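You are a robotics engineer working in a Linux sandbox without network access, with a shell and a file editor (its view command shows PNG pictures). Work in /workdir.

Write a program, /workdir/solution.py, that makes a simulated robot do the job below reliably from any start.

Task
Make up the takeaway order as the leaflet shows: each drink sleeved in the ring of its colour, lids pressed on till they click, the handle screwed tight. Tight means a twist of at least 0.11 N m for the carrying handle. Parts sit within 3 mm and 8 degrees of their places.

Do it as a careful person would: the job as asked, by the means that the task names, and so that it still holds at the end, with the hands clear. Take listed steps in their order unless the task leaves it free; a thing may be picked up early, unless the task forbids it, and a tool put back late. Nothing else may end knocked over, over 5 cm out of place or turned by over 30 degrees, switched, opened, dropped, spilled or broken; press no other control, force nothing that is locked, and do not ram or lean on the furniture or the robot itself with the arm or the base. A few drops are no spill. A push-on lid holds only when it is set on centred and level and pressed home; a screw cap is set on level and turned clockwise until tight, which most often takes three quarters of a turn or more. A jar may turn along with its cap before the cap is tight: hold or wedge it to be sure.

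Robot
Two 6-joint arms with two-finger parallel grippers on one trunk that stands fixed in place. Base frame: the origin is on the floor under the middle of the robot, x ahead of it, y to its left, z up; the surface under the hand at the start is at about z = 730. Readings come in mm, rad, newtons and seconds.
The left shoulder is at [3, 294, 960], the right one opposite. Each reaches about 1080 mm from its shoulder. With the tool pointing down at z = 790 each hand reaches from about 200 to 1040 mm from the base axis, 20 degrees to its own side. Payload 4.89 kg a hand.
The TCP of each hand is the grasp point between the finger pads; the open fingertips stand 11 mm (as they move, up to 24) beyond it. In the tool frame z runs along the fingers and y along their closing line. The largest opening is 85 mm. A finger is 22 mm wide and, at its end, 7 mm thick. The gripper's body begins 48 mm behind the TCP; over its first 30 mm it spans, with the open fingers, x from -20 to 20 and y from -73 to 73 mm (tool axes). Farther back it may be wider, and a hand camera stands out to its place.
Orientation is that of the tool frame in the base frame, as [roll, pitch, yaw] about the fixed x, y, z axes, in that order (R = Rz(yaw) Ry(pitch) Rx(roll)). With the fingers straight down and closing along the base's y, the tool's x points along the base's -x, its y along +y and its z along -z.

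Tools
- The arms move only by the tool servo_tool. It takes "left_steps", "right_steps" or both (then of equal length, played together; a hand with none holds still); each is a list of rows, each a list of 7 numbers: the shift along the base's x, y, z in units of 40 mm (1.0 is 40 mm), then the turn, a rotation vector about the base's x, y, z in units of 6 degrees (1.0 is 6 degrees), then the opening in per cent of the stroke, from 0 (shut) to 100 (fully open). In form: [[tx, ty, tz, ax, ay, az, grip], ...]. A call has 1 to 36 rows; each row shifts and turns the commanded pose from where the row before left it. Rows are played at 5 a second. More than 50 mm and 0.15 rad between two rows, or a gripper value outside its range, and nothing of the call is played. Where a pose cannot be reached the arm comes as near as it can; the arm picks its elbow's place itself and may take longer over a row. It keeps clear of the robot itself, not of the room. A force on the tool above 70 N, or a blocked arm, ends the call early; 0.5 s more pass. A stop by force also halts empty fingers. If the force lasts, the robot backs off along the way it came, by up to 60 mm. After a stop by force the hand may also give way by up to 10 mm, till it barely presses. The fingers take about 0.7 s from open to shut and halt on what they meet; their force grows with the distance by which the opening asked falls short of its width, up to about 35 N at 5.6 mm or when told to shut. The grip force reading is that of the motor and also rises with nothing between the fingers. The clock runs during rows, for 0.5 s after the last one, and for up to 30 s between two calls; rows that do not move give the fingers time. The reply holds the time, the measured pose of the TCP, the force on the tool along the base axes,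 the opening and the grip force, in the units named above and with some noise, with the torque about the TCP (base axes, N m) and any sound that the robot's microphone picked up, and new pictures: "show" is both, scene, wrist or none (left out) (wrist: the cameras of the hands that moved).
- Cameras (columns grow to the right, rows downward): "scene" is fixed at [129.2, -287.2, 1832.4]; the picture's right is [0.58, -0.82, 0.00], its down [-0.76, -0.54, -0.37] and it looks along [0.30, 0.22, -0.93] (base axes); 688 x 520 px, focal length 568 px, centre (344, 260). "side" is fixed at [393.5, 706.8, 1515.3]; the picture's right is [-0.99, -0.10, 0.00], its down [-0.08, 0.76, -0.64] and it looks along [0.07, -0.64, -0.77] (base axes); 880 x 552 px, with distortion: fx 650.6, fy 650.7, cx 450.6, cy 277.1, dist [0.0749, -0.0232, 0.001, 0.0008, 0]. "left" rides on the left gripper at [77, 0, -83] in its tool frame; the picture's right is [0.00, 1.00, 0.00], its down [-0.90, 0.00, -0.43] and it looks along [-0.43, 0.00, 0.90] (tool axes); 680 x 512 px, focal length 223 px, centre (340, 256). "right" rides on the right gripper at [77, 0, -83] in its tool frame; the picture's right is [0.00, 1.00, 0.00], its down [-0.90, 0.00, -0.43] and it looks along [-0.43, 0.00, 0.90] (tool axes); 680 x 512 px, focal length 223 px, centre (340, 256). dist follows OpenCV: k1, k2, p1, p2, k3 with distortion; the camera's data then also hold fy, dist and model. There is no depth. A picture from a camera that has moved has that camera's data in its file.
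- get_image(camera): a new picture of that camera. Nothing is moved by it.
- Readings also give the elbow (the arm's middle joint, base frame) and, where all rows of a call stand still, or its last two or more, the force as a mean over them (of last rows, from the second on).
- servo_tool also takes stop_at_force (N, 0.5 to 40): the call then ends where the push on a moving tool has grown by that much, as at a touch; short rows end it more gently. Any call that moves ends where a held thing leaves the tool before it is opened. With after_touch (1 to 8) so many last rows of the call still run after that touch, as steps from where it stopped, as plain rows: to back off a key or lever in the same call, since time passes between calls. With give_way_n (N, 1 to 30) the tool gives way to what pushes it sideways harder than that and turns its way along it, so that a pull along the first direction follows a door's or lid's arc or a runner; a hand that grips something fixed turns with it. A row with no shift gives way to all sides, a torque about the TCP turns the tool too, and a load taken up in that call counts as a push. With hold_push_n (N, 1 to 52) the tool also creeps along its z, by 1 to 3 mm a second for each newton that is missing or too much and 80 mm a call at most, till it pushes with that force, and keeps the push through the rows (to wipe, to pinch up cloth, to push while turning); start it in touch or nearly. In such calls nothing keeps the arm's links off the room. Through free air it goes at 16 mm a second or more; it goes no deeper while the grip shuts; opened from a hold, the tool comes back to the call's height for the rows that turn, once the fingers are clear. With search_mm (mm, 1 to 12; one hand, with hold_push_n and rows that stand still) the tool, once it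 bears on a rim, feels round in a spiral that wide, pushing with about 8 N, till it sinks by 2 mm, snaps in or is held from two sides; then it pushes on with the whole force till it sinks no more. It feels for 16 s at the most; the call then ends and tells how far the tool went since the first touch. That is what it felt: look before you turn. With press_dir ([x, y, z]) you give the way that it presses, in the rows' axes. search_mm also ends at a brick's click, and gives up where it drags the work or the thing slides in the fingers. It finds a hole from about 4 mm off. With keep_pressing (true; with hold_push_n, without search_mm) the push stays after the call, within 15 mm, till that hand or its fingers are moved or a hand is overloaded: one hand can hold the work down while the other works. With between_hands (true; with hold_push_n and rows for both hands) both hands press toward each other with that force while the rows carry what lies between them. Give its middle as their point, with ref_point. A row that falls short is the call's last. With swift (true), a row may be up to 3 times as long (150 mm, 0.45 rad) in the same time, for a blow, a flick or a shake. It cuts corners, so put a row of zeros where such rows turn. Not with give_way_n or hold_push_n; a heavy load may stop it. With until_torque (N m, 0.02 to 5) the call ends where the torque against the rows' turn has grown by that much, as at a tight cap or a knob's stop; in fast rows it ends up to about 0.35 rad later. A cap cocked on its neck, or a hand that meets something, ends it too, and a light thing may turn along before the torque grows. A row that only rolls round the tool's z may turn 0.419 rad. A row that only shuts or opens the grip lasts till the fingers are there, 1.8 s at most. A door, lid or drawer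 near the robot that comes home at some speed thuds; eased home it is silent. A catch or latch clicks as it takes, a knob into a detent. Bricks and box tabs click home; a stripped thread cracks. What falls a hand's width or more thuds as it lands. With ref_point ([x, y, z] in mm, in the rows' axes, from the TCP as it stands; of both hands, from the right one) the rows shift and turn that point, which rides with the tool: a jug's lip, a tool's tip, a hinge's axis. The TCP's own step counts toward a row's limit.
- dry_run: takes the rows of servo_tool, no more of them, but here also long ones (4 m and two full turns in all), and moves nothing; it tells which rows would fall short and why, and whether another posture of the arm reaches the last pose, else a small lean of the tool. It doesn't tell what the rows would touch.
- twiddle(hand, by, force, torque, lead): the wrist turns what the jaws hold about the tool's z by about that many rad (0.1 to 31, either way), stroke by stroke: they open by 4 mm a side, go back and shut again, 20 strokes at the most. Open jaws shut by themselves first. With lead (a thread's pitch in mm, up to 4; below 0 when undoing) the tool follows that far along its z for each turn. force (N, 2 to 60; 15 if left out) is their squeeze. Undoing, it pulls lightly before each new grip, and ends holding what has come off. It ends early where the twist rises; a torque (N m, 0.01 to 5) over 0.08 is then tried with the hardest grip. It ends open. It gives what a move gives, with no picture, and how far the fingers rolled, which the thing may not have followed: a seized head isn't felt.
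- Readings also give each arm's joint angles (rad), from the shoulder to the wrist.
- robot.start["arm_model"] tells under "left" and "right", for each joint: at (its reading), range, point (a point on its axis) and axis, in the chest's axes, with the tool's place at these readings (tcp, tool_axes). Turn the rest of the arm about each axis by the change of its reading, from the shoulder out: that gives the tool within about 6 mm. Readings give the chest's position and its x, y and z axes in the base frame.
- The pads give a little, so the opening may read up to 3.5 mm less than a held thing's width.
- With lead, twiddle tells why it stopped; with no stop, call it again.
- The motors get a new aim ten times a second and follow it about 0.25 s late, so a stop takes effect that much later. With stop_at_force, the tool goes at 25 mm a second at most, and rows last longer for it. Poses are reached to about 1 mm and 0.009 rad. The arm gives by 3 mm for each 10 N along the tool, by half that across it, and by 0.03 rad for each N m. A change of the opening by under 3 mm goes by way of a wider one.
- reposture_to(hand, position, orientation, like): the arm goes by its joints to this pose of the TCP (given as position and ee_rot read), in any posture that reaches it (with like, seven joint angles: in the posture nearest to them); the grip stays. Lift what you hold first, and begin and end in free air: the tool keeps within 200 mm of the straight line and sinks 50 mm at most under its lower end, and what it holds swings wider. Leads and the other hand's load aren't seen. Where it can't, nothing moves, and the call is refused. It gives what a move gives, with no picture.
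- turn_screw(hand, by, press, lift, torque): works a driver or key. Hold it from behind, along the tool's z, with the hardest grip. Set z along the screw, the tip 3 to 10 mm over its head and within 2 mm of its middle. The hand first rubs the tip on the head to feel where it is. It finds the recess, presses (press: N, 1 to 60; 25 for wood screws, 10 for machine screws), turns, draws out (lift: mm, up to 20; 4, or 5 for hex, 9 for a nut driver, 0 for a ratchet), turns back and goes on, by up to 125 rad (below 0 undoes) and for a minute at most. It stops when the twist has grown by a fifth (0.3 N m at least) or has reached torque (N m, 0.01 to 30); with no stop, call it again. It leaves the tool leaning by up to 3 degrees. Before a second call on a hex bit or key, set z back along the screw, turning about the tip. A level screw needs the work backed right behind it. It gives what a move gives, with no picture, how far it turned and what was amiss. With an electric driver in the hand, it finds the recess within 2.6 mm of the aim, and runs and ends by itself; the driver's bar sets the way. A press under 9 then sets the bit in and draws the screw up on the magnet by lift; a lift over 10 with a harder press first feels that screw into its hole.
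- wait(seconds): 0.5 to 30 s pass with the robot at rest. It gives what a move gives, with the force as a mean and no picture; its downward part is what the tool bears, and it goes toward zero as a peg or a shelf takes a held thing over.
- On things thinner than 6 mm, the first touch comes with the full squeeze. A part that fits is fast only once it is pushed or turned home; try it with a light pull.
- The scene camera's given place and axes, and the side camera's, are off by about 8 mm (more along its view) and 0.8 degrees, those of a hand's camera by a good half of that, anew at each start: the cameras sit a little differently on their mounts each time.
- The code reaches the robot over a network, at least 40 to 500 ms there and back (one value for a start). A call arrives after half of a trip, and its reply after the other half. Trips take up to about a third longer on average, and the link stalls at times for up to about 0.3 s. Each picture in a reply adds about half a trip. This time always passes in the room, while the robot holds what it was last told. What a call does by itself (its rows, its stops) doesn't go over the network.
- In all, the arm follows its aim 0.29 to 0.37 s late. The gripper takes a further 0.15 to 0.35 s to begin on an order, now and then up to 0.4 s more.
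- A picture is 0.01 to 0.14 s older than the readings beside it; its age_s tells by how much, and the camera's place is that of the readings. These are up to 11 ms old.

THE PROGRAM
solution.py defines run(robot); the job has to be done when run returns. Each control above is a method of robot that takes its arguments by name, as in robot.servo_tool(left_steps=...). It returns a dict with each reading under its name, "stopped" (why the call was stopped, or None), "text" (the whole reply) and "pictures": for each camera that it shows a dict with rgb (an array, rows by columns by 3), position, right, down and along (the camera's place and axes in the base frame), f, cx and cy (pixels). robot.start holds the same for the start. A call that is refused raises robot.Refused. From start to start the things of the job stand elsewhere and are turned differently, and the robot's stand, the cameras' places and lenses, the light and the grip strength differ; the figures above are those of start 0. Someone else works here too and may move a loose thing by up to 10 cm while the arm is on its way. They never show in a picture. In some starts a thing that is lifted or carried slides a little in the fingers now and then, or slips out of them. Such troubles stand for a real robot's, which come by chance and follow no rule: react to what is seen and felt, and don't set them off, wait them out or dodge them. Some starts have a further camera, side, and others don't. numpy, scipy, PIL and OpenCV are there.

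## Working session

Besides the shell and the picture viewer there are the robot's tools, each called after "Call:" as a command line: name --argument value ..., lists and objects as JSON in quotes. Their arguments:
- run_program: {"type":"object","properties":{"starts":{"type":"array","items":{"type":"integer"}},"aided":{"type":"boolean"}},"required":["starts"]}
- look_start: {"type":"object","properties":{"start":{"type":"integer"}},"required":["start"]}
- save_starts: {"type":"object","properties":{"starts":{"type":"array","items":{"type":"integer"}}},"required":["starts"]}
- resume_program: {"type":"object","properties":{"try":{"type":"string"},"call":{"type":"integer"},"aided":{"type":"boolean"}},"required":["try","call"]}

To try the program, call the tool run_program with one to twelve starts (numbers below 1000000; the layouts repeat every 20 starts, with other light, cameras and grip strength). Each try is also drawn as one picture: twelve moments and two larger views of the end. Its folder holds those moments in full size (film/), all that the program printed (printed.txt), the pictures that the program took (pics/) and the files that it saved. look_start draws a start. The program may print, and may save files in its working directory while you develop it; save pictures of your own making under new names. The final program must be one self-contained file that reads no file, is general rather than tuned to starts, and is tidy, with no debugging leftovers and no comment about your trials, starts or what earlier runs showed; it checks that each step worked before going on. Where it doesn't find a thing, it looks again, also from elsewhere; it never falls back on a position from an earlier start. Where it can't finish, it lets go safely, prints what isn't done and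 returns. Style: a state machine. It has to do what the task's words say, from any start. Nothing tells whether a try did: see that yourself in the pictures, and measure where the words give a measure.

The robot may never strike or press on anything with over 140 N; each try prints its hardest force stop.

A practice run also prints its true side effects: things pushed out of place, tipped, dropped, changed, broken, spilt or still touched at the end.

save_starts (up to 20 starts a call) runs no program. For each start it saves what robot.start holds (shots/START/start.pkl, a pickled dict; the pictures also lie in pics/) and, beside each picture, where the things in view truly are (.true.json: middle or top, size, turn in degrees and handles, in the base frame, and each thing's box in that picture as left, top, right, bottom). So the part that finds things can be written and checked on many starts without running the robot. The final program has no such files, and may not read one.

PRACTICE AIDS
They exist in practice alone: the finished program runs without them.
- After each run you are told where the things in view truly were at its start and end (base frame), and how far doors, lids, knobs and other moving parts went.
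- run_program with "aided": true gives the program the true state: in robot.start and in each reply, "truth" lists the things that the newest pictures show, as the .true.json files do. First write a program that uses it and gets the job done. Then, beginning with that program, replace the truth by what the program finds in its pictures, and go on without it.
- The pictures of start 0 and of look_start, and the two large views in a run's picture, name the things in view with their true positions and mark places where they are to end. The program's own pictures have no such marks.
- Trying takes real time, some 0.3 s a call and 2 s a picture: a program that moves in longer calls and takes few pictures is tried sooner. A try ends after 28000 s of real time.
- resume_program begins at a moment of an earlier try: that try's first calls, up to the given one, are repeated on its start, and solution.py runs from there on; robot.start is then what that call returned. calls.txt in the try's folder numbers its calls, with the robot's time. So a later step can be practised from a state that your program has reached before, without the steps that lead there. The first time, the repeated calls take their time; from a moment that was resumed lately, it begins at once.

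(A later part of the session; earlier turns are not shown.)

```bash
cd /workdir && cat src/10_model.py src/20_vision.py
```

```text
"""Make up the takeaway order in the leaflet's order: biscuits, cream pots, handle, sleeves, cups, lids.

Lengths are in mm, angles in degrees and forces in N.  Things are found by fitting their outlines to the edges in the
hand cameras' pictures; the cameras are first calibrated on the carrier.  The class Job is the state machine.
"""
import itertools
import math
from typing import NamedTuple, Optional

import cv2
import numpy as np
from scipy.optimize import least_squares, linear_sum_assignment
from scipy.spatial.transform import Rotation

# ---------------------------------------------------------------------------------------------------------------------
# Shapes
# ---------------------------------------------------------------------------------------------------------------------

TABLE = 730.0
AREA = (230.0, 1130.0, -750.0, 750.0)
UP = np.array([0.0, 0.0, 1.0])

# Round things are stacks of cone frustums (lower radius, lower z, upper radius, upper z) ...
FRUSTUMS = {
    "pot": [(13.0, 0.0, 15.8, 23.0), (18.0, 23.7, 18.0, 24.1)],
    "handle": [(16.5, 0.5, 16.5, 15.0), (6.5, 15.0, 6.5, 110.0), (17.0, 110.0, 17.0, 127.5)],
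    "sleeve": [(25.1, 0.0, 29.0, 34.0)],
    "cup": [(21.2, 0.5, 26.1, 41.3), (26.1, 41.3, 29.5, 65.7)],
    "lid": [(31.6, 0.0, 31.5, 6.3), (26.6, 6.8, 25.3, 16.0)],
}
# ... whose tops show further circles (radius, z, +1 if brighter inside and -1 if darker).
MARKS = {"pot": [(14.4, 24.0, -1), (12.9, 24.0, 1)], "sleeve": [(26.5, 34.0, -1)], "cup": [(27.8, 65.5, -1)]}
BISCUIT = (8.0, 25.0, 52.0)
RACK_FLOOR = 5.0
LEAFLET = (420.0, 148.0, 258.0)  # width, lean, height
LEAFLET_PLAN = (-50.5, -152.5, 11.0, 71.0)  # left, right, bottom and top of its dark picture from above

PLATE = (299.7, 199.7, 6.0)
RINGS = {"green": (52.0, -48.0), "blue": (-52.0, -48.0), "orange": (52.0, 48.0), "red": (-52.0, 48.0)}
HUES = {"green": 130.0, "blue": 215.0, "orange": 28.0, "red": 0.0}
RING_OUTER, RING_INNER, RING_LEDGE, RING_TOP = 32.1, 28.3, 15.0, 25.0
WELLS = [(122.0, -32.0), (122.0, 32.0), (-122.0, -32.0), (-122.0, 32.0)]
WELL_TOP = 15.0
SLOTS = [(0.0, 70.0), (0.0, -70.0)]
SLOT_TOP = 21.0
STUD_SEAT, STUD_TOP = 12.0, 24.0

CAMERA_PLACE = np.array([77.0, 0.0, -84.0])
CAMERA_AXES = np.array([[0.0, 1.0, 0.0], [-0.9033, 0.0, -0.429], [-0.429, 0.0, 0.9033]]).T


def turn(axis, degrees):
    return Rotation.from_euler(axis, degrees, degrees=True).as_matrix()


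def wrap(degrees, period=360.0):
    return (degrees + period / 2) % period - period / 2


def bearing(vector):
    return math.degrees(math.atan2(vector[1], vector[0]))


def flat_distance(a, b):
    return math.hypot(a[0] - b[0], a[1] - b[1])


def fingertip(opening):
    """How far the fingertips stand beyond the TCP; they swing on links as the gripper shuts."""
    return math.sqrt(57.15 ** 2 - (opening / 2 - 6.0) ** 2) - 33.0


def gripper_boxes(opening):
    """The gripper as boxes (x0, x1, y0, y1, z0, z1) in the tool frame; the first eight are the fingers."""
    half, tip = opening / 2, fingertip(opening)
    finger = [(-11, 11, half, half + 7, tip - 38, tip), (-9, 9, half + 7, half + 14, tip - 40, tip - 6),
              (-19, 19, half - 2, half + 34, tip - 58, tip - 40), (-20, 20, 0.5 * half + 4, 73, -85, -48)]
    mirrored = [(x0, x1, -y1, -y0, z0, z1) for x0, x1, y0, y1, z0, z1 in finger]
    body = [(-20, 20, -40, 40, -85, -48), (-40, 40, -40, 40, -240, -82), (-56, 102, -18, 18, -120, -72)]
    return np.array(finger + mirrored + body, float)


def circle(radius, z, sign=0, centre=(0.0, 0.0)):
    """Outline rows (point, tangent, contrast sign) of a level circle."""
    angle = np.linspace(0, 2 * np.pi, int(24 + 1.5 * radius), endpoint=False)
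    c, s, one = np.cos(angle), np.sin(angle), np.ones_like(angle)
    return np.c_[centre[0] + radius * c, centre[1] + radius * s, z * one, -s, c, 0 * one, sign * one]


def line(a, b, sign=0, spacing=3.0):
    """Outline rows of a straight edge."""
    a, along = np.array(a, float), np.subtract(b, a).astype(float)
    length = np.linalg.norm(along)
    count = int(length / spacing)
    points = a + np.outer((np.arange(count) + 0.5) / max(count, 1), along)
    return np.c_[points, np.tile([*along / length, sign], (count, 1))]


def behind(points, eye, discs, least_rise=0.1):
    """Which points the level discs (x, y, z, radius) hide from the eye."""
    if len(discs) == 0:
        return np.zeros(len(points), bool)
    rise = discs[:, 2] - points[:, 2:3]
    share = rise / (eye[2] - points[:, 2:3])
    dx = points[:, 0:1] + share * (eye[0] - points[:, 0:1]) - discs[:, 0]
    dy = points[:, 1:2] + share * (eye[1] - points[:, 1:2]) - discs[:, 1]
    return ((rise > least_rise) & (share < 1) & (dx * dx + dy * dy < discs[:, 3] ** 2)).any(axis=1)


def slices(frustums):
    """Level discs that fill a stack of frustums."""
    return np.array([(0.0, 0.0, z0 + t * (z1 - z0), r0 + t * (r1 - r0)) for r0, z0, r1, z1 in frustums
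                     for t in np.linspace(0, 1, 2 + int((z1 - z0) / 10))]).reshape(-1, 4)


def round_outline(kind, eye):
    rows = [circle(*mark) for mark in MARKS.get(kind, [])]
    stack = FRUSTUMS[kind]
    for index, (r0, z0, r1, z1) in enumerate(stack):
        horizon = r0 + (r1 - r0) * (eye[2] - z0) / (z1 - z0)
        foot = circle(r0, z0)
        piece = [circle(r1, z1), foot[foot[:, :2] @ eye[:2] > horizon * r0]]
        if math.hypot(*eye[:2]) > abs(horizon):
            for side in (-1, 1):
                angle = math.atan2(eye[1], eye[0]) + side * math.acos(horizon / math.hypot(*eye[:2]))
                c, s = math.cos(angle), math.sin(angle)
                piece.append(line((r0 * c, r0 * s, z0), (r1 * c, r1 * s, z1)))
        piece = np.vstack(piece)
        rows.append(piece[~behind(piece[:, :3] - 0.2 * UP, eye, slices(stack[index + 1:]))])
    rows = np.vstack(rows)
    if kind == "handle":  # It has no crisp edges inside its silhouette.
        rows = rows[~behind(rows[:, :3], eye, slices(stack) - [0, 0, 0, 0.3], -np.inf)]
    return rows


def biscuit_outline(eye):
    """The silhouette and the visible short edges, which get more points as they alone tell much when seen edge-on."""
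    half = np.array(BISCUIT) / 2
    middle, axes, rows = half[2] * UP, np.diag(half), []
    for k, si, sj in itertools.product(range(3), (-1, 1), (-1, 1)):
        i, j = (k + 1) % 3, (k + 2) % 3
        faces = int(si * (eye - middle)[i] > half[i]) + int(sj * (eye - middle)[j] > half[j])
        if faces == 1 or (faces == 2 and k == 0):
            corner = middle + si * axes[i] + sj * axes[j]
            rows.append(line(corner - 0.85 * axes[k], corner + 0.85 * axes[k], spacing=1.5 if k else 0.6))
    return np.vstack(rows)


def carrier_outline(eye):
    rows = []
    for quarter in range(4):
        out, along = turn("z", 90 * quarter).T[:2]
        reach, span = PLATE[quarter % 2] / 2, PLATE[1 - quarter % 2] / 2 - 25
        middle = out * reach + UP * (0.0 if eye @ out > reach else PLATE[2])
        rows.append(line(middle - along * span, middle + along * span, -1, 4.0))
    for centre in RINGS.values():
        rows += [circle(RING_OUTER, RING_TOP, 1, centre), circle(RING_INNER, RING_TOP, -1, centre)]
    return np.vstack(rows)


def leaflet_outline():
    half, (left, right, bottom, top) = LEAFLET[0] / 2, LEAFLET_PLAN
    rim = [(half, 150.0), (half, 1.0), (-half, 1.0), (-half, 150.0)]
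    plan = [(left, top), (left, bottom), (right, bottom), (right, top), (left, top)]
    paths = [[(z * LEAFLET[1] / LEAFLET[2], y, z) for y, z in path] for path in (rim, plan)]
    return np.vstack([line(a, b, spacing=6.0) for path in paths for a, b in zip(path, path[1:])])


class Thing:
    """A thing of a known kind; its frame has the origin in the middle of its foot."""

    def __init__(self, kind, place, axes=np.eye(3)):
        self.kind = kind
        self.place = np.array(place, float)
        self.axes = np.array(axes, float)
        self.colour = None
        self.support = 0.0

    @property
    def yaw(self):
        return bearing(self.axes[:, 0])

    @property
    def tilt(self):
        return math.degrees(math.acos(min(1.0, self.axes[2, 2])))

    @property
    def height(self):
        return BISCUIT[2] if self.kind == "biscuit" else FRUSTUMS[self.kind][-1][3]

    @property
    def radius(self):
        return 14.0 if self.kind == "biscuit" else max(max(f[0], f[2]) for f in FRUSTUMS[self.kind])

    def to_base(self, points):
        return np.asarray(points, float) @ self.axes.T + self.place

    def to_own(self, points):
        return (np.asarray(points, float) - self.place) @ self.axes

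    def at(self, place, axes=None):
        """The same thing in another pose."""
        other = Thing(self.kind, place, self.axes if axes is None else axes)
        other.colour = self.colour
        return other

    def into(self, frame):
        """The same thing, given in the frame of something that has a place and axes."""
        return self.at((self.place - frame.place) @ frame.axes, frame.axes.T @ self.axes)

    def out_of(self, frame):
        """The reverse of into."""
        return self.at(frame.place + frame.axes @ self.place, frame.axes @ self.axes)

    def outline(self, eye):
        """Points, tangents and contrast signs of the edges that show from the eye, in the thing's own frame."""
        eye = self.to_own(eye)
        if self.kind == "biscuit":
            rows = biscuit_outline(eye)
            rows = rows[self.to_base(rows[:, :3])[:, 2] > TABLE + SLOT_TOP + 4.0]
        elif self.kind == "carrier":
            rows = carrier_outline(eye)
        elif self.kind == "leaflet":
            rows = leaflet_outline()
        else:
            rows = round_outline(self.kind, eye)
        return rows[:, :3], rows[:, 3:6], rows[:, 6]

    def discs(self):
        """Level discs in the base frame that stand for the thing where it hides others."""
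        discs = slices(FRUSTUMS.get(self.kind, [(12.0, 0.0, 12.0, BISCUIT[2])]))
        return np.c_[self.to_base(discs[:, :3]), discs[:, 3] + 1.0]


# ---------------------------------------------------------------------------------------------------------------------
# Seeing
# ---------------------------------------------------------------------------------------------------------------------

FAINT_EDGE = 0.02
# The level circles (radius, z) by which round things are looked for.
TELLTALES = {"pot": [(17.5, 24.0)], "handle": [(17.0, 8.0), (17.0, 124.0)], "sleeve": [(27.5, 34.0)],
             "cup": [(28.8, 65.6)], "lid": [(31.5, 6.5)]}
FLAT = np.eye(6)[[0, 1]]
FLAT_AND_YAW = np.eye(6)[[0, 1, 5]]


def sample(image, pixels):
    pixels = np.ascontiguousarray(pixels, np.float32)
    if pixels.ndim == 2:
        return sample(image, pixels[None])[0]
    return cv2.remap(image, pixels, None, cv2.INTER_LINEAR)


def gradients(image):
    return cv2.Sobel(image, cv2.CV_32F, 1, 0, scale=0.125), cv2.Sobel(image, cv2.CV_32F, 0, 1, scale=0.125)


class View:
    """A hand camera's picture.  The mount is the camera's error (shift and turn), shared by all its views."""

    def __init__(self, picture, mount, opening):
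        self.rgb = np.ascontiguousarray(picture["rgb"], np.uint8)
        self.mount = mount
        self.focal = float(picture["f"])
        self.centre = np.array([picture["cx"], picture["cy"]], float) - 0.5
        self.given_place = np.array(picture["position"], float)
        self.given_axes = np.array([picture["right"], picture["down"], picture["along"]], float).T
        self.tones = cv2.GaussianBlur(self.rgb.astype(np.float32) + 0.6 * float(self.rgb.mean()), (0, 0), 0.6)
        self.clear = np.zeros(self.rgb.shape[:2], np.uint8)
        self.clear[3:-3, 3:-3] = 1
        for box in gripper_boxes(opening)[:9]:
            corners = np.array(list(itertools.product(*(box.reshape(3, 2) + [-1.0, 1.0]))))
            eye, axes = self.mounted(CAMERA_PLACE, CAMERA_AXES, mount)
            cv2.fillConvexPoly(self.clear, cv2.convexHull(self.pixels((corners - eye) @ axes).astype(np.int32)), 0)

    @staticmethod
    def mounted(place, axes, mount):
        return place + axes @ mount[:3], axes @ cv2.Rodrigues(np.radians(mount[3:]))[0]

    @property
    def eye(self):
        return self.given_place + self.given_axes @ self.mount[:3]

    def pixels(self, local):
        return np.clip(local[..., :2] / np.maximum(local[..., 2:], 1e-3) * self.focal + self.centre, -9999, 9999)

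    def project(self, points, mount=None):
        eye, axes = self.mounted(self.given_place, self.given_axes, self.mount if mount is None else mount)
        return self.pixels((points - eye) @ axes)

    def sees(self, points):
        return sample(self.clear, self.project(points)) > 0

    def colours(self, points):
        """Hue (degrees), saturation and value where the points show."""
        rgb = sample(self.rgb, self.project(points))
        hsv = cv2.cvtColor(rgb.reshape(-1, 1, 3).astype(np.float32) / 255, cv2.COLOR_RGB2HSV)
        return np.moveaxis(hsv.reshape(rgb.shape), -1, 0)


class Probe:
    """The edge strength that one view shows across each visible point of a thing's outline."""

    STEP = 0.5

    def __init__(self, view, thing, span, screens):
        own, tangents, signs = thing.outline(view.eye)
        points = thing.to_base(own)
        keep = view.sees(points) & ~behind(points, view.eye, screens)
        self.view, self.own, self.share = view, own[keep], keep.mean()
        if self.share < 0.15:
            return
        points, signs = points[keep], signs[keep, None]
        self.pixels = view.project(points)
        along = view.project(points + 0.1 * tangents[keep] @ thing.axes.T) - self.pixels
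        along /= np.linalg.norm(along, axis=1, keepdims=True) + 1e-9
        self.normals = along[:, ::-1] * [1, -1]
        depth = np.median((points - view.eye) @ view.given_axes[:, 2])
        count = int((3.0 + 1.5 * span * view.focal / depth) / self.STEP)
        self.offsets = np.arange(-count, count + 1) * self.STEP
        spots = self.pixels[:, None] + self.offsets[:, None] * self.normals[:, None]
        across, lengthwise = (sample(view.tones, spots + 0.6 * d[:, None]) - sample(view.tones, spots - 0.6 * d[:, None])
                              for d in (self.normals, along))
        energy = (across ** 2).sum(axis=2) - 2.0 * (lengthwise ** 2).sum(axis=2)
        self.strength = np.sqrt(np.maximum(energy, 0.0)) * (signs * across.sum(axis=2) >= 0)
        self.strength *= sample(view.clear, spots) / sample(view.tones, spots).mean(axis=(1, 2))[:, None]

    def travel(self, thing, mount=None):
        """How far, in pixels along the normals, the outline moves if the thing takes another pose."""
        return ((self.view.project(thing.to_base(self.own), mount) - self.pixels) * self.normals).sum(axis=1)

    def votes(self, travels):
        """The edge evidence for each column of travels."""
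        nearby = cv2.dilate(self.strength, np.ones((1, 7), np.uint8))
        evidence = cv2.GaussianBlur(self.strength ** 2 / (nearby + 3 * FAINT_EDGE) ** 2, (5, 1), 0)
        index = np.clip(np.rint((travels - self.offsets[0]) / self.STEP).astype(int), 0, len(self.offsets) - 1)
        return np.take_along_axis(evidence, index, axis=1).sum(axis=0)

    def edges(self):
        """For each point, the offset of the nearest clear edge and a weight, which is 0 where there is none."""
        before, here, after = self.strength[:, :-2], self.strength[:, 1:-1], self.strength[:, 2:]
        peak = (here >= before) & (here > after) & (here > FAINT_EDGE)
        offsets = self.offsets[1:-1] + self.STEP * 0.5 * (after - before) / np.maximum(2 * here - before - after, 1e-9)
        offsets = np.where(peak, offsets, 9.0)
        weights = peak * here / (here + 3 * FAINT_EDGE)
        best = np.argmax(weights * np.exp(-offsets ** 2 / 4.0), axis=1)[:, None]
        return np.take_along_axis(offsets, best, 1)[:, 0], np.take_along_axis(weights, best, 1)[:, 0]


def probes_of(thing, views, span=0.0, screens=()):
    probes = [Probe(view, thing, span, screens) for view in views]
    return [probe for probe in probes if probe.share >= 0.15]


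def screens_of(things):
    return np.vstack([np.zeros((0, 4))] + [thing.discs() for thing in things])


def nearest(views, place, count):
    """The views that look at a place from nearest."""
    return sorted(views, key=lambda view: flat_distance(view.eye + 190 * view.given_axes[:, 2], place))[:count]


def nudged(thing, twist):
    """The thing shifted by twist[:3] and turned by twist[3:], both in the base's axes."""
    return thing.at(thing.place + twist[:3], cv2.Rodrigues(np.radians(twist[3:]))[0] @ thing.axes)


def fit(thing, views, span=0.0, freedom=None, others=()):
    """The pose within about span of the given one that best explains the views' edges.

    The rows of freedom are the twists by which the pose may change; the first two are searched.  The result's support
    is the share of its visible outline that lies on edges.
    """
    if freedom is None:
        freedom = FLAT if thing.kind in FRUSTUMS else FLAT_AND_YAW
    screens = screens_of(others)

    def slopes(probe):
        return np.array([probe.travel(nudged(thing, 0.1 * twist)) / 0.1 for twist in freedom]).T

    if span:
        steps = np.linspace(-span, span, 2 * min(15, int(span / 0.4)) + 1)
        shifts = np.array(list(itertools.product(steps, steps)))
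        votes = np.zeros(len(shifts))
        for probe in probes_of(thing, views, span, screens):
            votes += probe.votes(slopes(probe)[:, :2] @ shifts.T)
        if votes.any():
            thing = nudged(thing, shifts[np.argmax(votes)] @ freedom[:2])
        if span > 6:
            return fit(thing, views, span / 4, freedom, others)
    for tolerance in (1.5, 1.0, 0.7, 0.5, None):
        probes = probes_of(thing, views, screens=screens)
        if not probes:
            return thing.at(thing.place)
        offsets, weights = np.hstack([probe.edges() for probe in probes])
        if tolerance is None:
            thing.support = float(np.mean((np.abs(offsets) < 1.0) * np.minimum(1.0, 2 * weights)))
            return thing
        jacobian = np.vstack([slopes(probe) for probe in probes])
        weighted = jacobian.T * weights / (1 + (offsets / tolerance) ** 2)
        step = np.linalg.solve(weighted @ jacobian + 0.05 * np.eye(len(freedom)), weighted @ offsets)
        thing = nudged(thing, step @ freedom)


def plainest(fits, handicaps):
    """Of fits with more and more freedom, the best one; the freer ones must win by their handicaps."""
    return fits[np.argmax([fitted.support - handicap for fitted, handicap in zip(fits, handicaps)])]


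def calibrate(carrier, views):
    """Set the mount that the views share so that they agree on the carrier, and return the carrier."""
    mount = views[0].mount
    sighted = [fit(fit(carrier, [view], 14.0), [view], 3.0, np.eye(6)) for view in views]
    for tolerance in (1.0, 1.0, 1.0, 0.7, 0.7, 0.5, 0.4, 0.3, 0.3):
        probes = [probe for view, seen in zip(views, sighted) for probe in probes_of(seen, [view])]
        edges = [probe.edges() for probe in probes]

        def misfit(values):
            moved = nudged(carrier, values[6:] @ FLAT_AND_YAW)
            gaps = [(probe.travel(moved, values[:6]) - offsets) * weights
                    for probe, (offsets, weights) in zip(probes, edges)]
            return np.concatenate(gaps + [values[:3] / 20, values[3:6] / 2])

        loss = "soft_l1" if tolerance == 1.0 else "cauchy"
        values = least_squares(misfit, np.r_[mount, 0, 0, 0], loss=loss, f_scale=tolerance).x
        mount[:] = values[:6]
        carrier = nudged(carrier, values[6:] @ FLAT_AND_YAW)
        sighted = [carrier] * len(views)
    return fit(carrier, views)


def level_grid(area, z, pitch):
    x, y = np.meshgrid(np.arange(area[0], area[1], pitch), np.arange(area[2], area[3], pitch))
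    return np.dstack([x, y, np.full_like(x, z)])


def overlay(views, grid, measure):
    """The mean of measure(view) over the views that see each point of the grid; near views count for more."""
    total, weight = 0.0, 0.02
    for view in views:
        share = view.sees(grid) * np.minimum(1.0, (400.0 / np.linalg.norm(grid - view.eye, axis=-1)) ** 4)
        total, weight = total + measure(view) * share, weight + share
    return (total / weight).astype(np.float32)


def summits(score, grid, count, least):
    """The grid points of the highest local maxima."""
    rows, columns = np.nonzero((score >= cv2.dilate(score, np.ones((15, 15), np.uint8))) & (score > least))
    best = np.argsort(-score[rows, columns])[:count]
    return grid[rows[best], columns[best]]


def ring_kernel(radius, width):
    """A ring that sums to 1, and the direction of each of its cells."""
    size = int(radius + 3 * width)
    y, x = np.mgrid[-size:size + 1, -size:size + 1]
    ring = np.exp(-0.5 * ((np.hypot(x, y) - radius) / width) ** 2)
    return ring / ring.sum(), np.arctan2(y, x)


def likeness(view, points, hue, spread):
    """How strongly the points show a hue."""
    hues, saturation, _ = view.colours(points)
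    return np.exp(-0.5 * (wrap(hues - hue) / spread) ** 2) * np.clip(3 * saturation - 0.6, 0, 1)


def ring_colours(view, points):
    return np.array([likeness(view, points, hue, 12.0 if hue < 60 else 30.0) for hue in HUES.values()])


def band_colours(cup, views, others):
    """How strongly the band round a cup shows each of the rings' colours."""
    points = cup.to_base(np.vstack([circle(26.1 + 0.14 * (z - 41.3), z)[:, :3] for z in (45, 49, 53, 57, 61)]))
    outward = (points - cup.place) * [1, 1, 0] / cup.radius
    total = np.full(len(HUES), 1e-6)
    for view in views:
        sight = view.eye - points
        facing = (outward * sight).sum(axis=1) / np.linalg.norm(sight, axis=1)
        shown = (facing > 0.35) & view.sees(points) & ~behind(points, view.eye, screens_of(others))
        total += ring_colours(view, points) @ shown
    return dict(zip(HUES, total / total.sum()))


def find_carrier(views):
    """The carrier, from the pattern of its coloured rings."""
    pitch = 4.0
    grid = level_grid(AREA, TABLE + RING_TOP, pitch)
    ring = ring_kernel(28 / pitch, 1.2)[0]
    maps = []
    for tint in overlay(views, grid, lambda view: ring_colours(view, grid)):
        maps.append(np.sqrt(np.maximum(cv2.filter2D(tint, -1, ring) - cv2.blur(tint, (5, 5)), 0)))
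    best = (-1.0, None)
    for yaw in range(0, 360, 3):
        axes, score = turn("z", yaw), 0
        for tint, centre in zip(maps, RINGS.values()):
            shift = np.c_[np.eye(2), -axes[:2, :2] @ centre / pitch]
            score = score + cv2.warpAffine(tint, shift, tint.shape[::-1])
        if score.max() > best[0]:
            best = (score.max(), Thing("carrier", grid.reshape(-1, 3)[score.argmax()] - RING_TOP * UP, axes))
    tries = [fit(nudged(best[1], yaw * np.eye(6)[5]), views, 12.0) for yaw in (-3, 0, 3)]
    return max(tries, key=lambda carrier: carrier.support)


def edge_field(views, grid):
    """The direction of the edges that the views agree on in a level plane, as cosine and sine of twice the angle."""
    def field(view):
        gx, gy = gradients(np.log1p(sample(view.tones, view.project(grid))))
        xx, yy, xy = (gx * gx).sum(axis=2), (gy * gy).sum(axis=2), (gx * gy).sum(axis=2)
        return np.array([xx - yy, 2 * xy]) / (cv2.dilate(xx + yy, np.ones((3, 3), np.uint8)) + FAINT_EDGE ** 2)

    return overlay(views, grid, field)


def find_leaflet(views):
    """The leaflet, from the edges of its foot, its sides and its dark picture."""
    pitch = 4.0
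    left, right, bottom, top = LEAFLET_PLAN
    levels = (0.0, bottom, (bottom + top) / 2, top, 120.0)
    fields = [[cv2.GaussianBlur(part, (0, 0), 1.0) for part in edge_field(views, level_grid(AREA, TABLE + z, pitch))]
              for z in levels]
    grid = level_grid(AREA, TABLE, pitch)
    marks = [(0, y, 0.0) for y in np.linspace(-0.45, 0.45, 5) * LEAFLET[0]]
    marks += [(k, side * LEAFLET[0] / 2, 90.0) for k in (2, 3, 4) for side in (-1, 1)]
    marks += [(k, y, 0.0) for k in (1, 3) for y in np.linspace(left, right, 5)[1:-1]]
    marks += [(2, left, 90.0), (2, right, 90.0)]
    guesses = []
    for yaw in np.arange(-45, 45.1, 1.5):
        axes, score = turn("z", yaw), 0
        for k, y, facing in marks:
            double = math.radians(2 * (yaw + facing))
            agreement = np.maximum(fields[k][0] * math.cos(double) + fields[k][1] * math.sin(double), 0)
            shift = np.c_[np.eye(2), -axes[:2, :2] @ (levels[k] * LEAFLET[1] / LEAFLET[2], y) / pitch]
            score = score + cv2.warpAffine(np.sqrt(agreement), shift, agreement.shape[::-1])
        guesses.append((score.max(), Thing("leaflet", grid.reshape(-1, 3)[score.argmax()], axes)))
    guesses.sort(key=lambda guess: -guess[0])
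    return max((fit(guess, views, 8.0) for _, guess in guesses[:3]), key=lambda leaflet: leaflet.support)


def guesses_for(kind, views, area, count):
    """Poses on the table at which a thing of this kind may stand."""
    pitch = 2.0
    if kind == "biscuit":
        score = 1.0
        for z in (32.0, 42.0, 52.0):
            grid = level_grid(area, TABLE + z, pitch)
            score = np.minimum(score, overlay(views, grid, lambda view: likeness(view, grid, 5.0, 12.0)))
        spots = summits(cv2.GaussianBlur(score, (0, 0), 2.5), grid, count, 0.1)
        return [[Thing(kind, (x, y, TABLE + RACK_FLOOR), turn("z", yaw)) for yaw in range(0, 180, 20)]
                for x, y, _ in spots]
    score = 1.0
    for radius, z in TELLTALES[kind]:
        grid = level_grid(area, TABLE + z, pitch)
        cosine, sine = edge_field(views, grid)
        ring, angle = ring_kernel(radius / pitch, 0.7)
        match = cv2.filter2D(cosine, -1, ring * np.cos(2 * angle)) + cv2.filter2D(sine, -1, ring * np.sin(2 * angle))
        score = score * np.maximum(match, 0) ** (1 / len(TELLTALES[kind]))
    return [[Thing(kind, (x, y, TABLE))] for x, y, _ in summits(score, grid, count, 0.08)]
```

```bash
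cd /workdir && cat src/30_arm.py src/40_scene.py
```

```text
# ---------------------------------------------------------------------------------------------------------------------
# Moving
# ---------------------------------------------------------------------------------------------------------------------

STROKE = 85.0
FINGERS_DOWN = np.diag([-1.0, 1.0, -1.0])
ROWS_PER_CALL = 36
BRISK, STEADY, GENTLE = 45.0, 30.0, 12.0  # mm a row


class Trouble(Exception):
    """A step did not go as planned."""


class Pose(NamedTuple):
    """A pose of the TCP.

    At yaw 0 the camera is on the robot's side of the fingers.  At pitch 0 the fingers point down; with more they point
    away from the camera's side.
    """

    place: np.ndarray
    yaw: float = 0.0
    pitch: float = 0.0

    @property
    def axes(self):
        return turn("z", self.yaw) @ turn("y", -self.pitch) @ FINGERS_DOWN

    def shifted(self, shift):
        return self._replace(place=self.place + shift)

    def at_height(self, z):
        return self.shifted((z - self.place[2]) * UP)


class Arm:
    """One arm with its gripper and its camera."""

    def __init__(self, robot, name):
        self.robot, self.name = robot, name
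        self.side = 1 if name == "left" else -1
        self.mount = np.zeros(6)
        self.heard = ""
        self.read(robot.start)
        self.grip = STROKE
        model = robot.start["arm_model"][name]
        joints = np.array(model["point"] + [model["tcp"]], float) + robot.start["chest position"]
        hinges = np.array(model["axis"], float)
        self.root = joints[0]
        self.offset = abs((joints[5] - joints[0]) @ hinges[1])
        self.length = sum(np.linalg.norm(np.cross(joints[k + 1] - joints[k], hinges[1])) for k in (2, 3))
        self.wrist, self.hand = (abs((joints[7] - joints[5]) @ hinges[k]) for k in (5, 6))

    def read(self, reply):
        self.reply = reply
        self.place = np.array(reply[f"{self.name}_position"], float)
        self.axes = Rotation.from_euler("xyz", reply[f"{self.name}_ee_rot"]).as_matrix()
        self.opening = float(reply[f"{self.name}_grip_width"])
        self.heard += str(reply.get("heard", ""))

    def heading(self, place):
        """The direction in which the arm points with its hand there; also the middle of the wrist's range of yaw."""
        slant = math.asin(min(1.0, self.offset / flat_distance(place, self.root)))
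        return bearing(place - self.root) + self.side * math.degrees(slant)

    def spare_reach(self, pose):
        """How much farther the arm could stretch in a pose."""
        pointing = pose.axes[:, 2]
        wrist = pose.place - self.hand * pointing
        plane = turn("z", self.heading(wrist))
        link = np.cross(pointing, plane[:, 1])
        out, _, up = (wrist - self.wrist * link / np.linalg.norm(link) - self.root) @ plane
        return self.length - math.hypot(out, up)

    @property
    def pose(self):
        heading = self.heading(self.place)
        yaw = heading + wrap(bearing(-self.axes[:, 0]) - heading)
        return Pose(self.place, yaw, -math.degrees(math.asin(self.axes[2, 0])))

    def row(self, shift=(0, 0, 0), swing=(0, 0, 0)):
        return [*(float(v) / 40 for v in shift), *(float(v) / 6 for v in swing), float(100 * self.grip / STROKE)]

    def rows(self, poses, step=BRISK):
        """Rows that lead from the measured pose through the poses."""
        start, axes, rows = self.pose, self.axes, []
        for goal in poses:
            shift, swing = goal.place - start.place, math.hypot(goal.yaw - start.yaw, goal.pitch - start.pitch)
            count = max(1, math.ceil(np.linalg.norm(shift) / step), math.ceil(swing / 8.0))
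            for share in np.arange(1, count + 1) / count:
                following = Pose(*(a + share * (b - a) for a, b in zip(start, goal))).axes
                rows.append(self.row(shift / count, Rotation.from_matrix(following @ axes.T).as_rotvec(degrees=True)))
                axes = following
            start = goal
        return rows

    def play(self, rows, **options):
        return play({self: rows}, **options)

    def follow(self, poses, step=BRISK, **options):
        stopped = self.play(self.rows(poses, step), **options)
        if stopped:
            raise Trouble(stopped)

    def trim(self, pose, point=np.zeros(3), tolerance=0.4):
        """Correct the arm's own scatter in free air, as it shows at a point of the tool frame."""
        for slack in tolerance + 0.08 * np.arange(8):
            error = pose.place - self.place + (pose.axes - self.axes) @ point
            if math.hypot(*error[:2]) < slack and abs(error[2]) < 1.3:
                return
            self.follow([pose], GENTLE)

    def sink(self, depth, force=3.0):
        """Go straight down by depth at the most, and tell whether the push grew by force on the way."""
        count = min(ROWS_PER_CALL, math.ceil(depth))
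        stopped = self.play([self.row(-depth / count * UP)] * count, stop_at_force=force)
        if stopped and "left the tool" in stopped:
            raise Trouble(stopped)
        return stopped is not None

    def feel_round(self):
        """From a touch on a rim, feel for the opening and sink into it."""
        self.play([self.row()] * 3, hold_push_n=3.0, search_mm=3.0, press_dir=[0.0, 0.0, -1.0])

    def twist(self, centre, degrees, step, torque, **options):
        """Turn about the vertical through a point, and tell whether the torque grew by so much on the way."""
        count = max(1, math.ceil(abs(degrees) / step))
        path = [turn("z", angle) @ (self.place - centre) for angle in np.linspace(0.0, degrees, count + 1)]
        rows = [self.row(shift, degrees / count * UP) for shift in np.diff(path, axis=0)]
        stopped = self.play(rows, until_torque=torque, **options)
        if stopped and "torque" not in stopped:
            raise Trouble(stopped)
        return stopped is not None

    def torque(self):
        """The steady torque on the tool about the vertical."""
        readings = []
        for _ in range(3):
            self.read(self.robot.wait(seconds=0.5))
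            readings.append(self.reply[f"{self.name}_moment"][2])
        return float(np.mean(readings))

        self.grip = float(np.clip(opening, 0.0, STROKE))
        self.play([self.row()] * 2)

    def look(self):
        self.play([self.row()], show="wrist")
        pictures = self.reply.get("pictures") or {}
        if self.name not in pictures:
            pictures = self.robot.get_image(camera=self.name)["pictures"]
        return View(pictures[self.name], self.mount, self.opening)


def play(rows, **options):
    """Play each arm's rows until they end or something stops them, and return the reason for a stop."""
    robot = next(iter(rows)).robot
    count = max(map(len, rows.values()))
    rows = {arm: own + [arm.row()] * (count - len(own)) for arm, own in rows.items()}
    for first in range(0, count, ROWS_PER_CALL):
        steps = {f"{arm.name}_steps": own[first:first + ROWS_PER_CALL] for arm, own in rows.items()}
        try:
            reply = robot.servo_tool(**steps, **options)
        except robot.Refused as refusal:
            raise Trouble(f"a move was refused: {refusal}") from refusal
        for arm in rows:
            arm.read(reply)
        if "out of reach" in reply["text"]:
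            raise Trouble("an arm fell short of its aim")
        if reply["stopped"]:
            return reply["stopped"]
    return None


# ---------------------------------------------------------------------------------------------------------------------
# What is on the table
# ---------------------------------------------------------------------------------------------------------------------


class Handling(NamedTuple):
    """How a kind of part is recognised, held and put in."""

    least_support: float  # in the pictures from afar
    width: float  # between the pads
    tip: float  # height of the fingertips above its foot
    entry: float  # height of its foot where it can first touch its berth
    seat: float  # height of its foot at rest in its berth


PARTS = {
    "biscuit": Handling(0.50, 10.0, 30.0, SLOT_TOP, 7.0),
    "pot": Handling(0.52, 36.0, 14.0, WELL_TOP, 7.0),
    "handle": Handling(0.60, 33.5, 110.0, STUD_TOP, 15.6),
    "sleeve": Handling(0.50, 58.0, 18.0, RING_TOP, RING_LEDGE),
    "cup": Handling(0.42, 58.0, 48.0, 49.0, 7.0),
    "lid": Handling(0.62, 53.0, 7.0, 73.0, 69.0),
}
FASTENED = ("handle", "lid")
CARRIER_SUPPORT = 0.45
CALIBRATED_SUPPORT = 0.72
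LEAFLET_SUPPORT = 0.35
CLOSE_SUPPORT = 0.6
PLACE_TOLERANCE, TILT_TOLERANCE = 3.0, 8.0


class Berth:
    """A place on the carrier; part is the thing that sits there, in the carrier's frame."""

    def __init__(self, kind, spot, name, colour=None):
        self.kind, self.spot, self.name, self.colour = kind, np.array([*spot, 0.0]), name, colour
        self.part = None
        self.fastened = False


def leaflet_order():
    berths = [Berth("biscuit", spot, f"biscuit in slot {k}") for k, spot in enumerate(SLOTS, 1)]
    berths += [Berth("pot", spot, f"cream pot in well {k}") for k, spot in enumerate(WELLS, 1)]
    berths += [Berth("handle", (0.0, 0.0), "handle screwed tight")]
    for kind in ("sleeve", "cup", "lid"):
        berths += [Berth(kind, spot, f"{kind} at the {colour} ring", colour if kind == "cup" else None)
                   for colour, spot in RINGS.items()]
    return berths


def gripper_points(opening):
    """Points that fill the near and far faces of the gripper's boxes."""
    points = []
    for x0, x1, y0, y1, z0, z1 in gripper_boxes(opening):
        xs, ys = (np.linspace(low, high, 2 + int((high - low) / 12)) for low, high in ((x0, x1), (y0, y1)))
        box = np.array(list(itertools.product(xs, ys, (z0, z1))))
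        if x1 == y1:  # The wrist is round.
            box[:, :2] *= x1 / np.maximum(x1, np.linalg.norm(box[:, :2], axis=1, keepdims=True))
        points.append(box)
    return np.vstack(points)


def clearances(points, discs):
    """The distance of each point from the nearest disc, taken as solid down to the table; negative inside."""
    aside = np.hypot(points[:, 0:1] - discs[:, 0], points[:, 1:2] - discs[:, 1]) - discs[:, 3]
    above = points[:, 2:3] - discs[:, 2]
    gaps = np.where((aside > 0) & (above > 0), np.hypot(aside, above), np.maximum(aside, above))
    return gaps.min(axis=1, initial=np.inf)


class Scene:
    """Where things are, as last seen."""

    def __init__(self):
        self.carrier = self.leaflet = None
        self.loose = []
        self.seen = []
        self.berths = leaflet_order()

    def open_berths(self, kind=None):
        return [berth for berth in self.berths if berth.part is None and kind in (None, berth.kind)]

    def seated(self):
        return [berth.part.out_of(self.carrier) for berth in self.berths if berth.part]

    def others(self, part=None):
        return [other for other in self.loose if other is not part] + self.seated()

    def around(self, part):
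        """The things that may hide a part: all but those right under it."""
        return [other for other in self.others() if flat_distance(other.place, part.place) > 10.0]

    def settle(self, berth, part):
        berth.part = part.into(self.carrier)
        self.loose = [other for other in self.loose if flat_distance(other.place, part.place) > 10.0]

    def goal(self, berth):
        """The berth's part as it will sit; a lid is centred on its cup."""
        below = [other.part.place for other in self.berths if other.part and np.array_equal(other.spot, berth.spot)]
        x, y, _ = below[-1] if below and berth.kind == "lid" else berth.spot
        return Thing(berth.kind, (x, y, PARTS[berth.kind].seat)).out_of(self.carrier)

    def on_open_table(self, place):
        x, y, _ = self.leaflet.to_own(place)
        on_carrier = (np.abs(self.carrier.to_own(place)[:2]) < np.array(PLATE[:2]) / 2).all()
        return not on_carrier and not (x > 0 and abs(y) < LEAFLET[0] / 2)

    def sight(self, berth, views):
        """The part that the views show in a berth."""
        goal = self.goal(berth)
        if berth.kind == "handle":
            goal.place[2] = TABLE + STUD_SEAT
        freedoms = [None] if berth.kind == "biscuit" else [FLAT, np.eye(6)[:5]]
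        return plainest([fit(goal, views, 4.0, freedom, self.around(goal)) for freedom in freedoms], (0.0, 0.1))

    def sits(self, berth, part, slack=0.0, least_support=CLOSE_SUPPORT):
        """Whether a part that was seen is in its berth, or no more than slack above it."""
        own = part.into(self.carrier)
        seat = STUD_SEAT if berth.kind == "handle" else PARTS[berth.kind].seat
        return (part.support >= least_support and flat_distance(own.place, berth.spot) < PLACE_TOLERANCE
                and abs(own.place[2] - seat) < PLACE_TOLERANCE + slack
                and max(own.tilt, abs(own.yaw)) < TILT_TOLERANCE)

    def track_carrier(self, views, screen=None, search=False):
        """Update the carrier's pose, and tell whether the views show it."""
        others = self.others() + ([screen] if screen else [])
        carrier = fit(find_carrier(views) if search else self.carrier, views, 6.0, others=others)
        if carrier.support >= CARRIER_SUPPORT:
            self.carrier = carrier
        return self.carrier is carrier

    def take_stock(self, views):
        """Find the parts that are not yet in the carrier."""
        found = []
        for kind, handling in PARTS.items():
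            wanted = len(self.open_berths(kind))
            for guesses in guesses_for(kind, views, AREA, wanted + 10) if wanted else []:
                if self.on_open_table(guesses[0].place):
                    near = nearest(views, guesses[0].place, 6)
                    part = max((fit(guess, near, 4.0) for guess in guesses), key=lambda thing: thing.support)
                    if part.support >= handling.least_support:
                        found.append(part)
        self.loose = []
        for part in sorted(found, key=lambda thing: PARTS[thing.kind].least_support - thing.support):
            apart = all(flat_distance(part.place, other.place) > 0.8 * (part.radius + other.radius)
                        for other in self.loose)
            if apart and len(self.stock(part.kind)) < len(self.open_berths(part.kind)):
                self.loose.append(part)
        self.seen += self.loose
        for berth in self.open_berths(self.open_berths()[0].kind) if self.open_berths() else []:
            if len(self.stock(berth.kind)) < len(self.open_berths(berth.kind)):
                part = self.sight(berth, nearest(views, self.carrier.place, 6))
                if part.support >= CLOSE_SUPPORT:
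                    self.loose.append(part)
        cups, colours = self.stock("cup"), [berth.colour for berth in self.open_berths("cup")]
        if cups:
            bands = [band_colours(cup, nearest(views, cup.place, 6), self.others(cup)) for cup in cups]
            match = [[band[colour] for colour in colours] for band in bands]
            for row, column in zip(*linear_sum_assignment(match, maximize=True)):
                cups[row].colour = colours[column]
        for berth, part in itertools.product(self.open_berths(), self.loose):
            fast = berth.fastened or berth.kind not in FASTENED
            if (part.kind, part.colour) == (berth.kind, berth.colour) and fast and self.sits(berth, part):
                self.settle(berth, part)

    def stock(self, kind):
        return [part for part in self.loose if part.kind == kind]

    def missing(self):
        return [kind for kind in PARTS if len(self.stock(kind)) < len(self.open_berths(kind))]

    def replace(self, old, new):
        """Note that a loose part has moved, gone (new is None) or come (old is None)."""
        self.loose = [part for part in self.loose + [new] if part is not old and part is not None]

    def obstacles(self, apart_from=None):
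        """Discs for all that the hand must keep off; the room behind the leaflet counts as solid."""
        half, lean, height = LEAFLET[0] / 2, LEAFLET[1], LEAFLET[2]
        slope = [(x + 12.0, y, height * min(1.0, x / lean))
                 for x in np.arange(0.0, 2 * lean, 14.0) for y in np.linspace(6.0 - half, half - 6.0, 24)]
        rings = [(*spot, RING_TOP) for spot in RINGS.values()]
        return np.vstack([np.c_[self.leaflet.to_base(slope), np.full(len(slope), 12.0)],
                          np.c_[self.carrier.to_base(rings), np.full(len(rings), RING_OUTER)]]
                         + [other.discs() for other in self.others(apart_from)])

    def skyline(self, carried=None):
        """The height at which all but the leaflet is passed safely, leaving out the kind that is to be carried."""
        tops = [part.place[2] + part.height for part in self.others() if part.kind != carried]
        return 20.0 + max(tops, default=TABLE + RING_TOP)

    def before_leaflet(self, pose):
        """The pose, drawn back if it is level with the leaflet or behind it."""
        return pose.shifted(-max(0.0, self.leaflet.to_own(pose.place)[0] + 30.0) * self.leaflet.axes[:, 0])

    def free_spots(self, apart_from=None):
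        """Spots on the table, which is known to lie between the things seen on it, and the room around each."""
        corners = np.array([thing.place[:2] for thing in self.seen + [self.carrier]], np.float32)
        hull = cv2.convexHull(corners)
        spots = np.array([spot for spot in level_grid(AREA, TABLE, 15.0).reshape(-1, 3)
                          if cv2.pointPolygonTest(hull, (float(spot[0]), float(spot[1])), False) >= 0])
        racks = [(*thing.place, 45.0) for thing in self.seen if thing.kind == "biscuit"]
        room = clearances(spots - 100 * UP, np.vstack([self.obstacles(apart_from)] + racks))
        beside_carrier = (np.abs(self.carrier.to_own(spots)[:, :2]) - np.array(PLATE[:2]) / 2).max(axis=1)
        return spots, np.minimum(room, beside_carrier)
```

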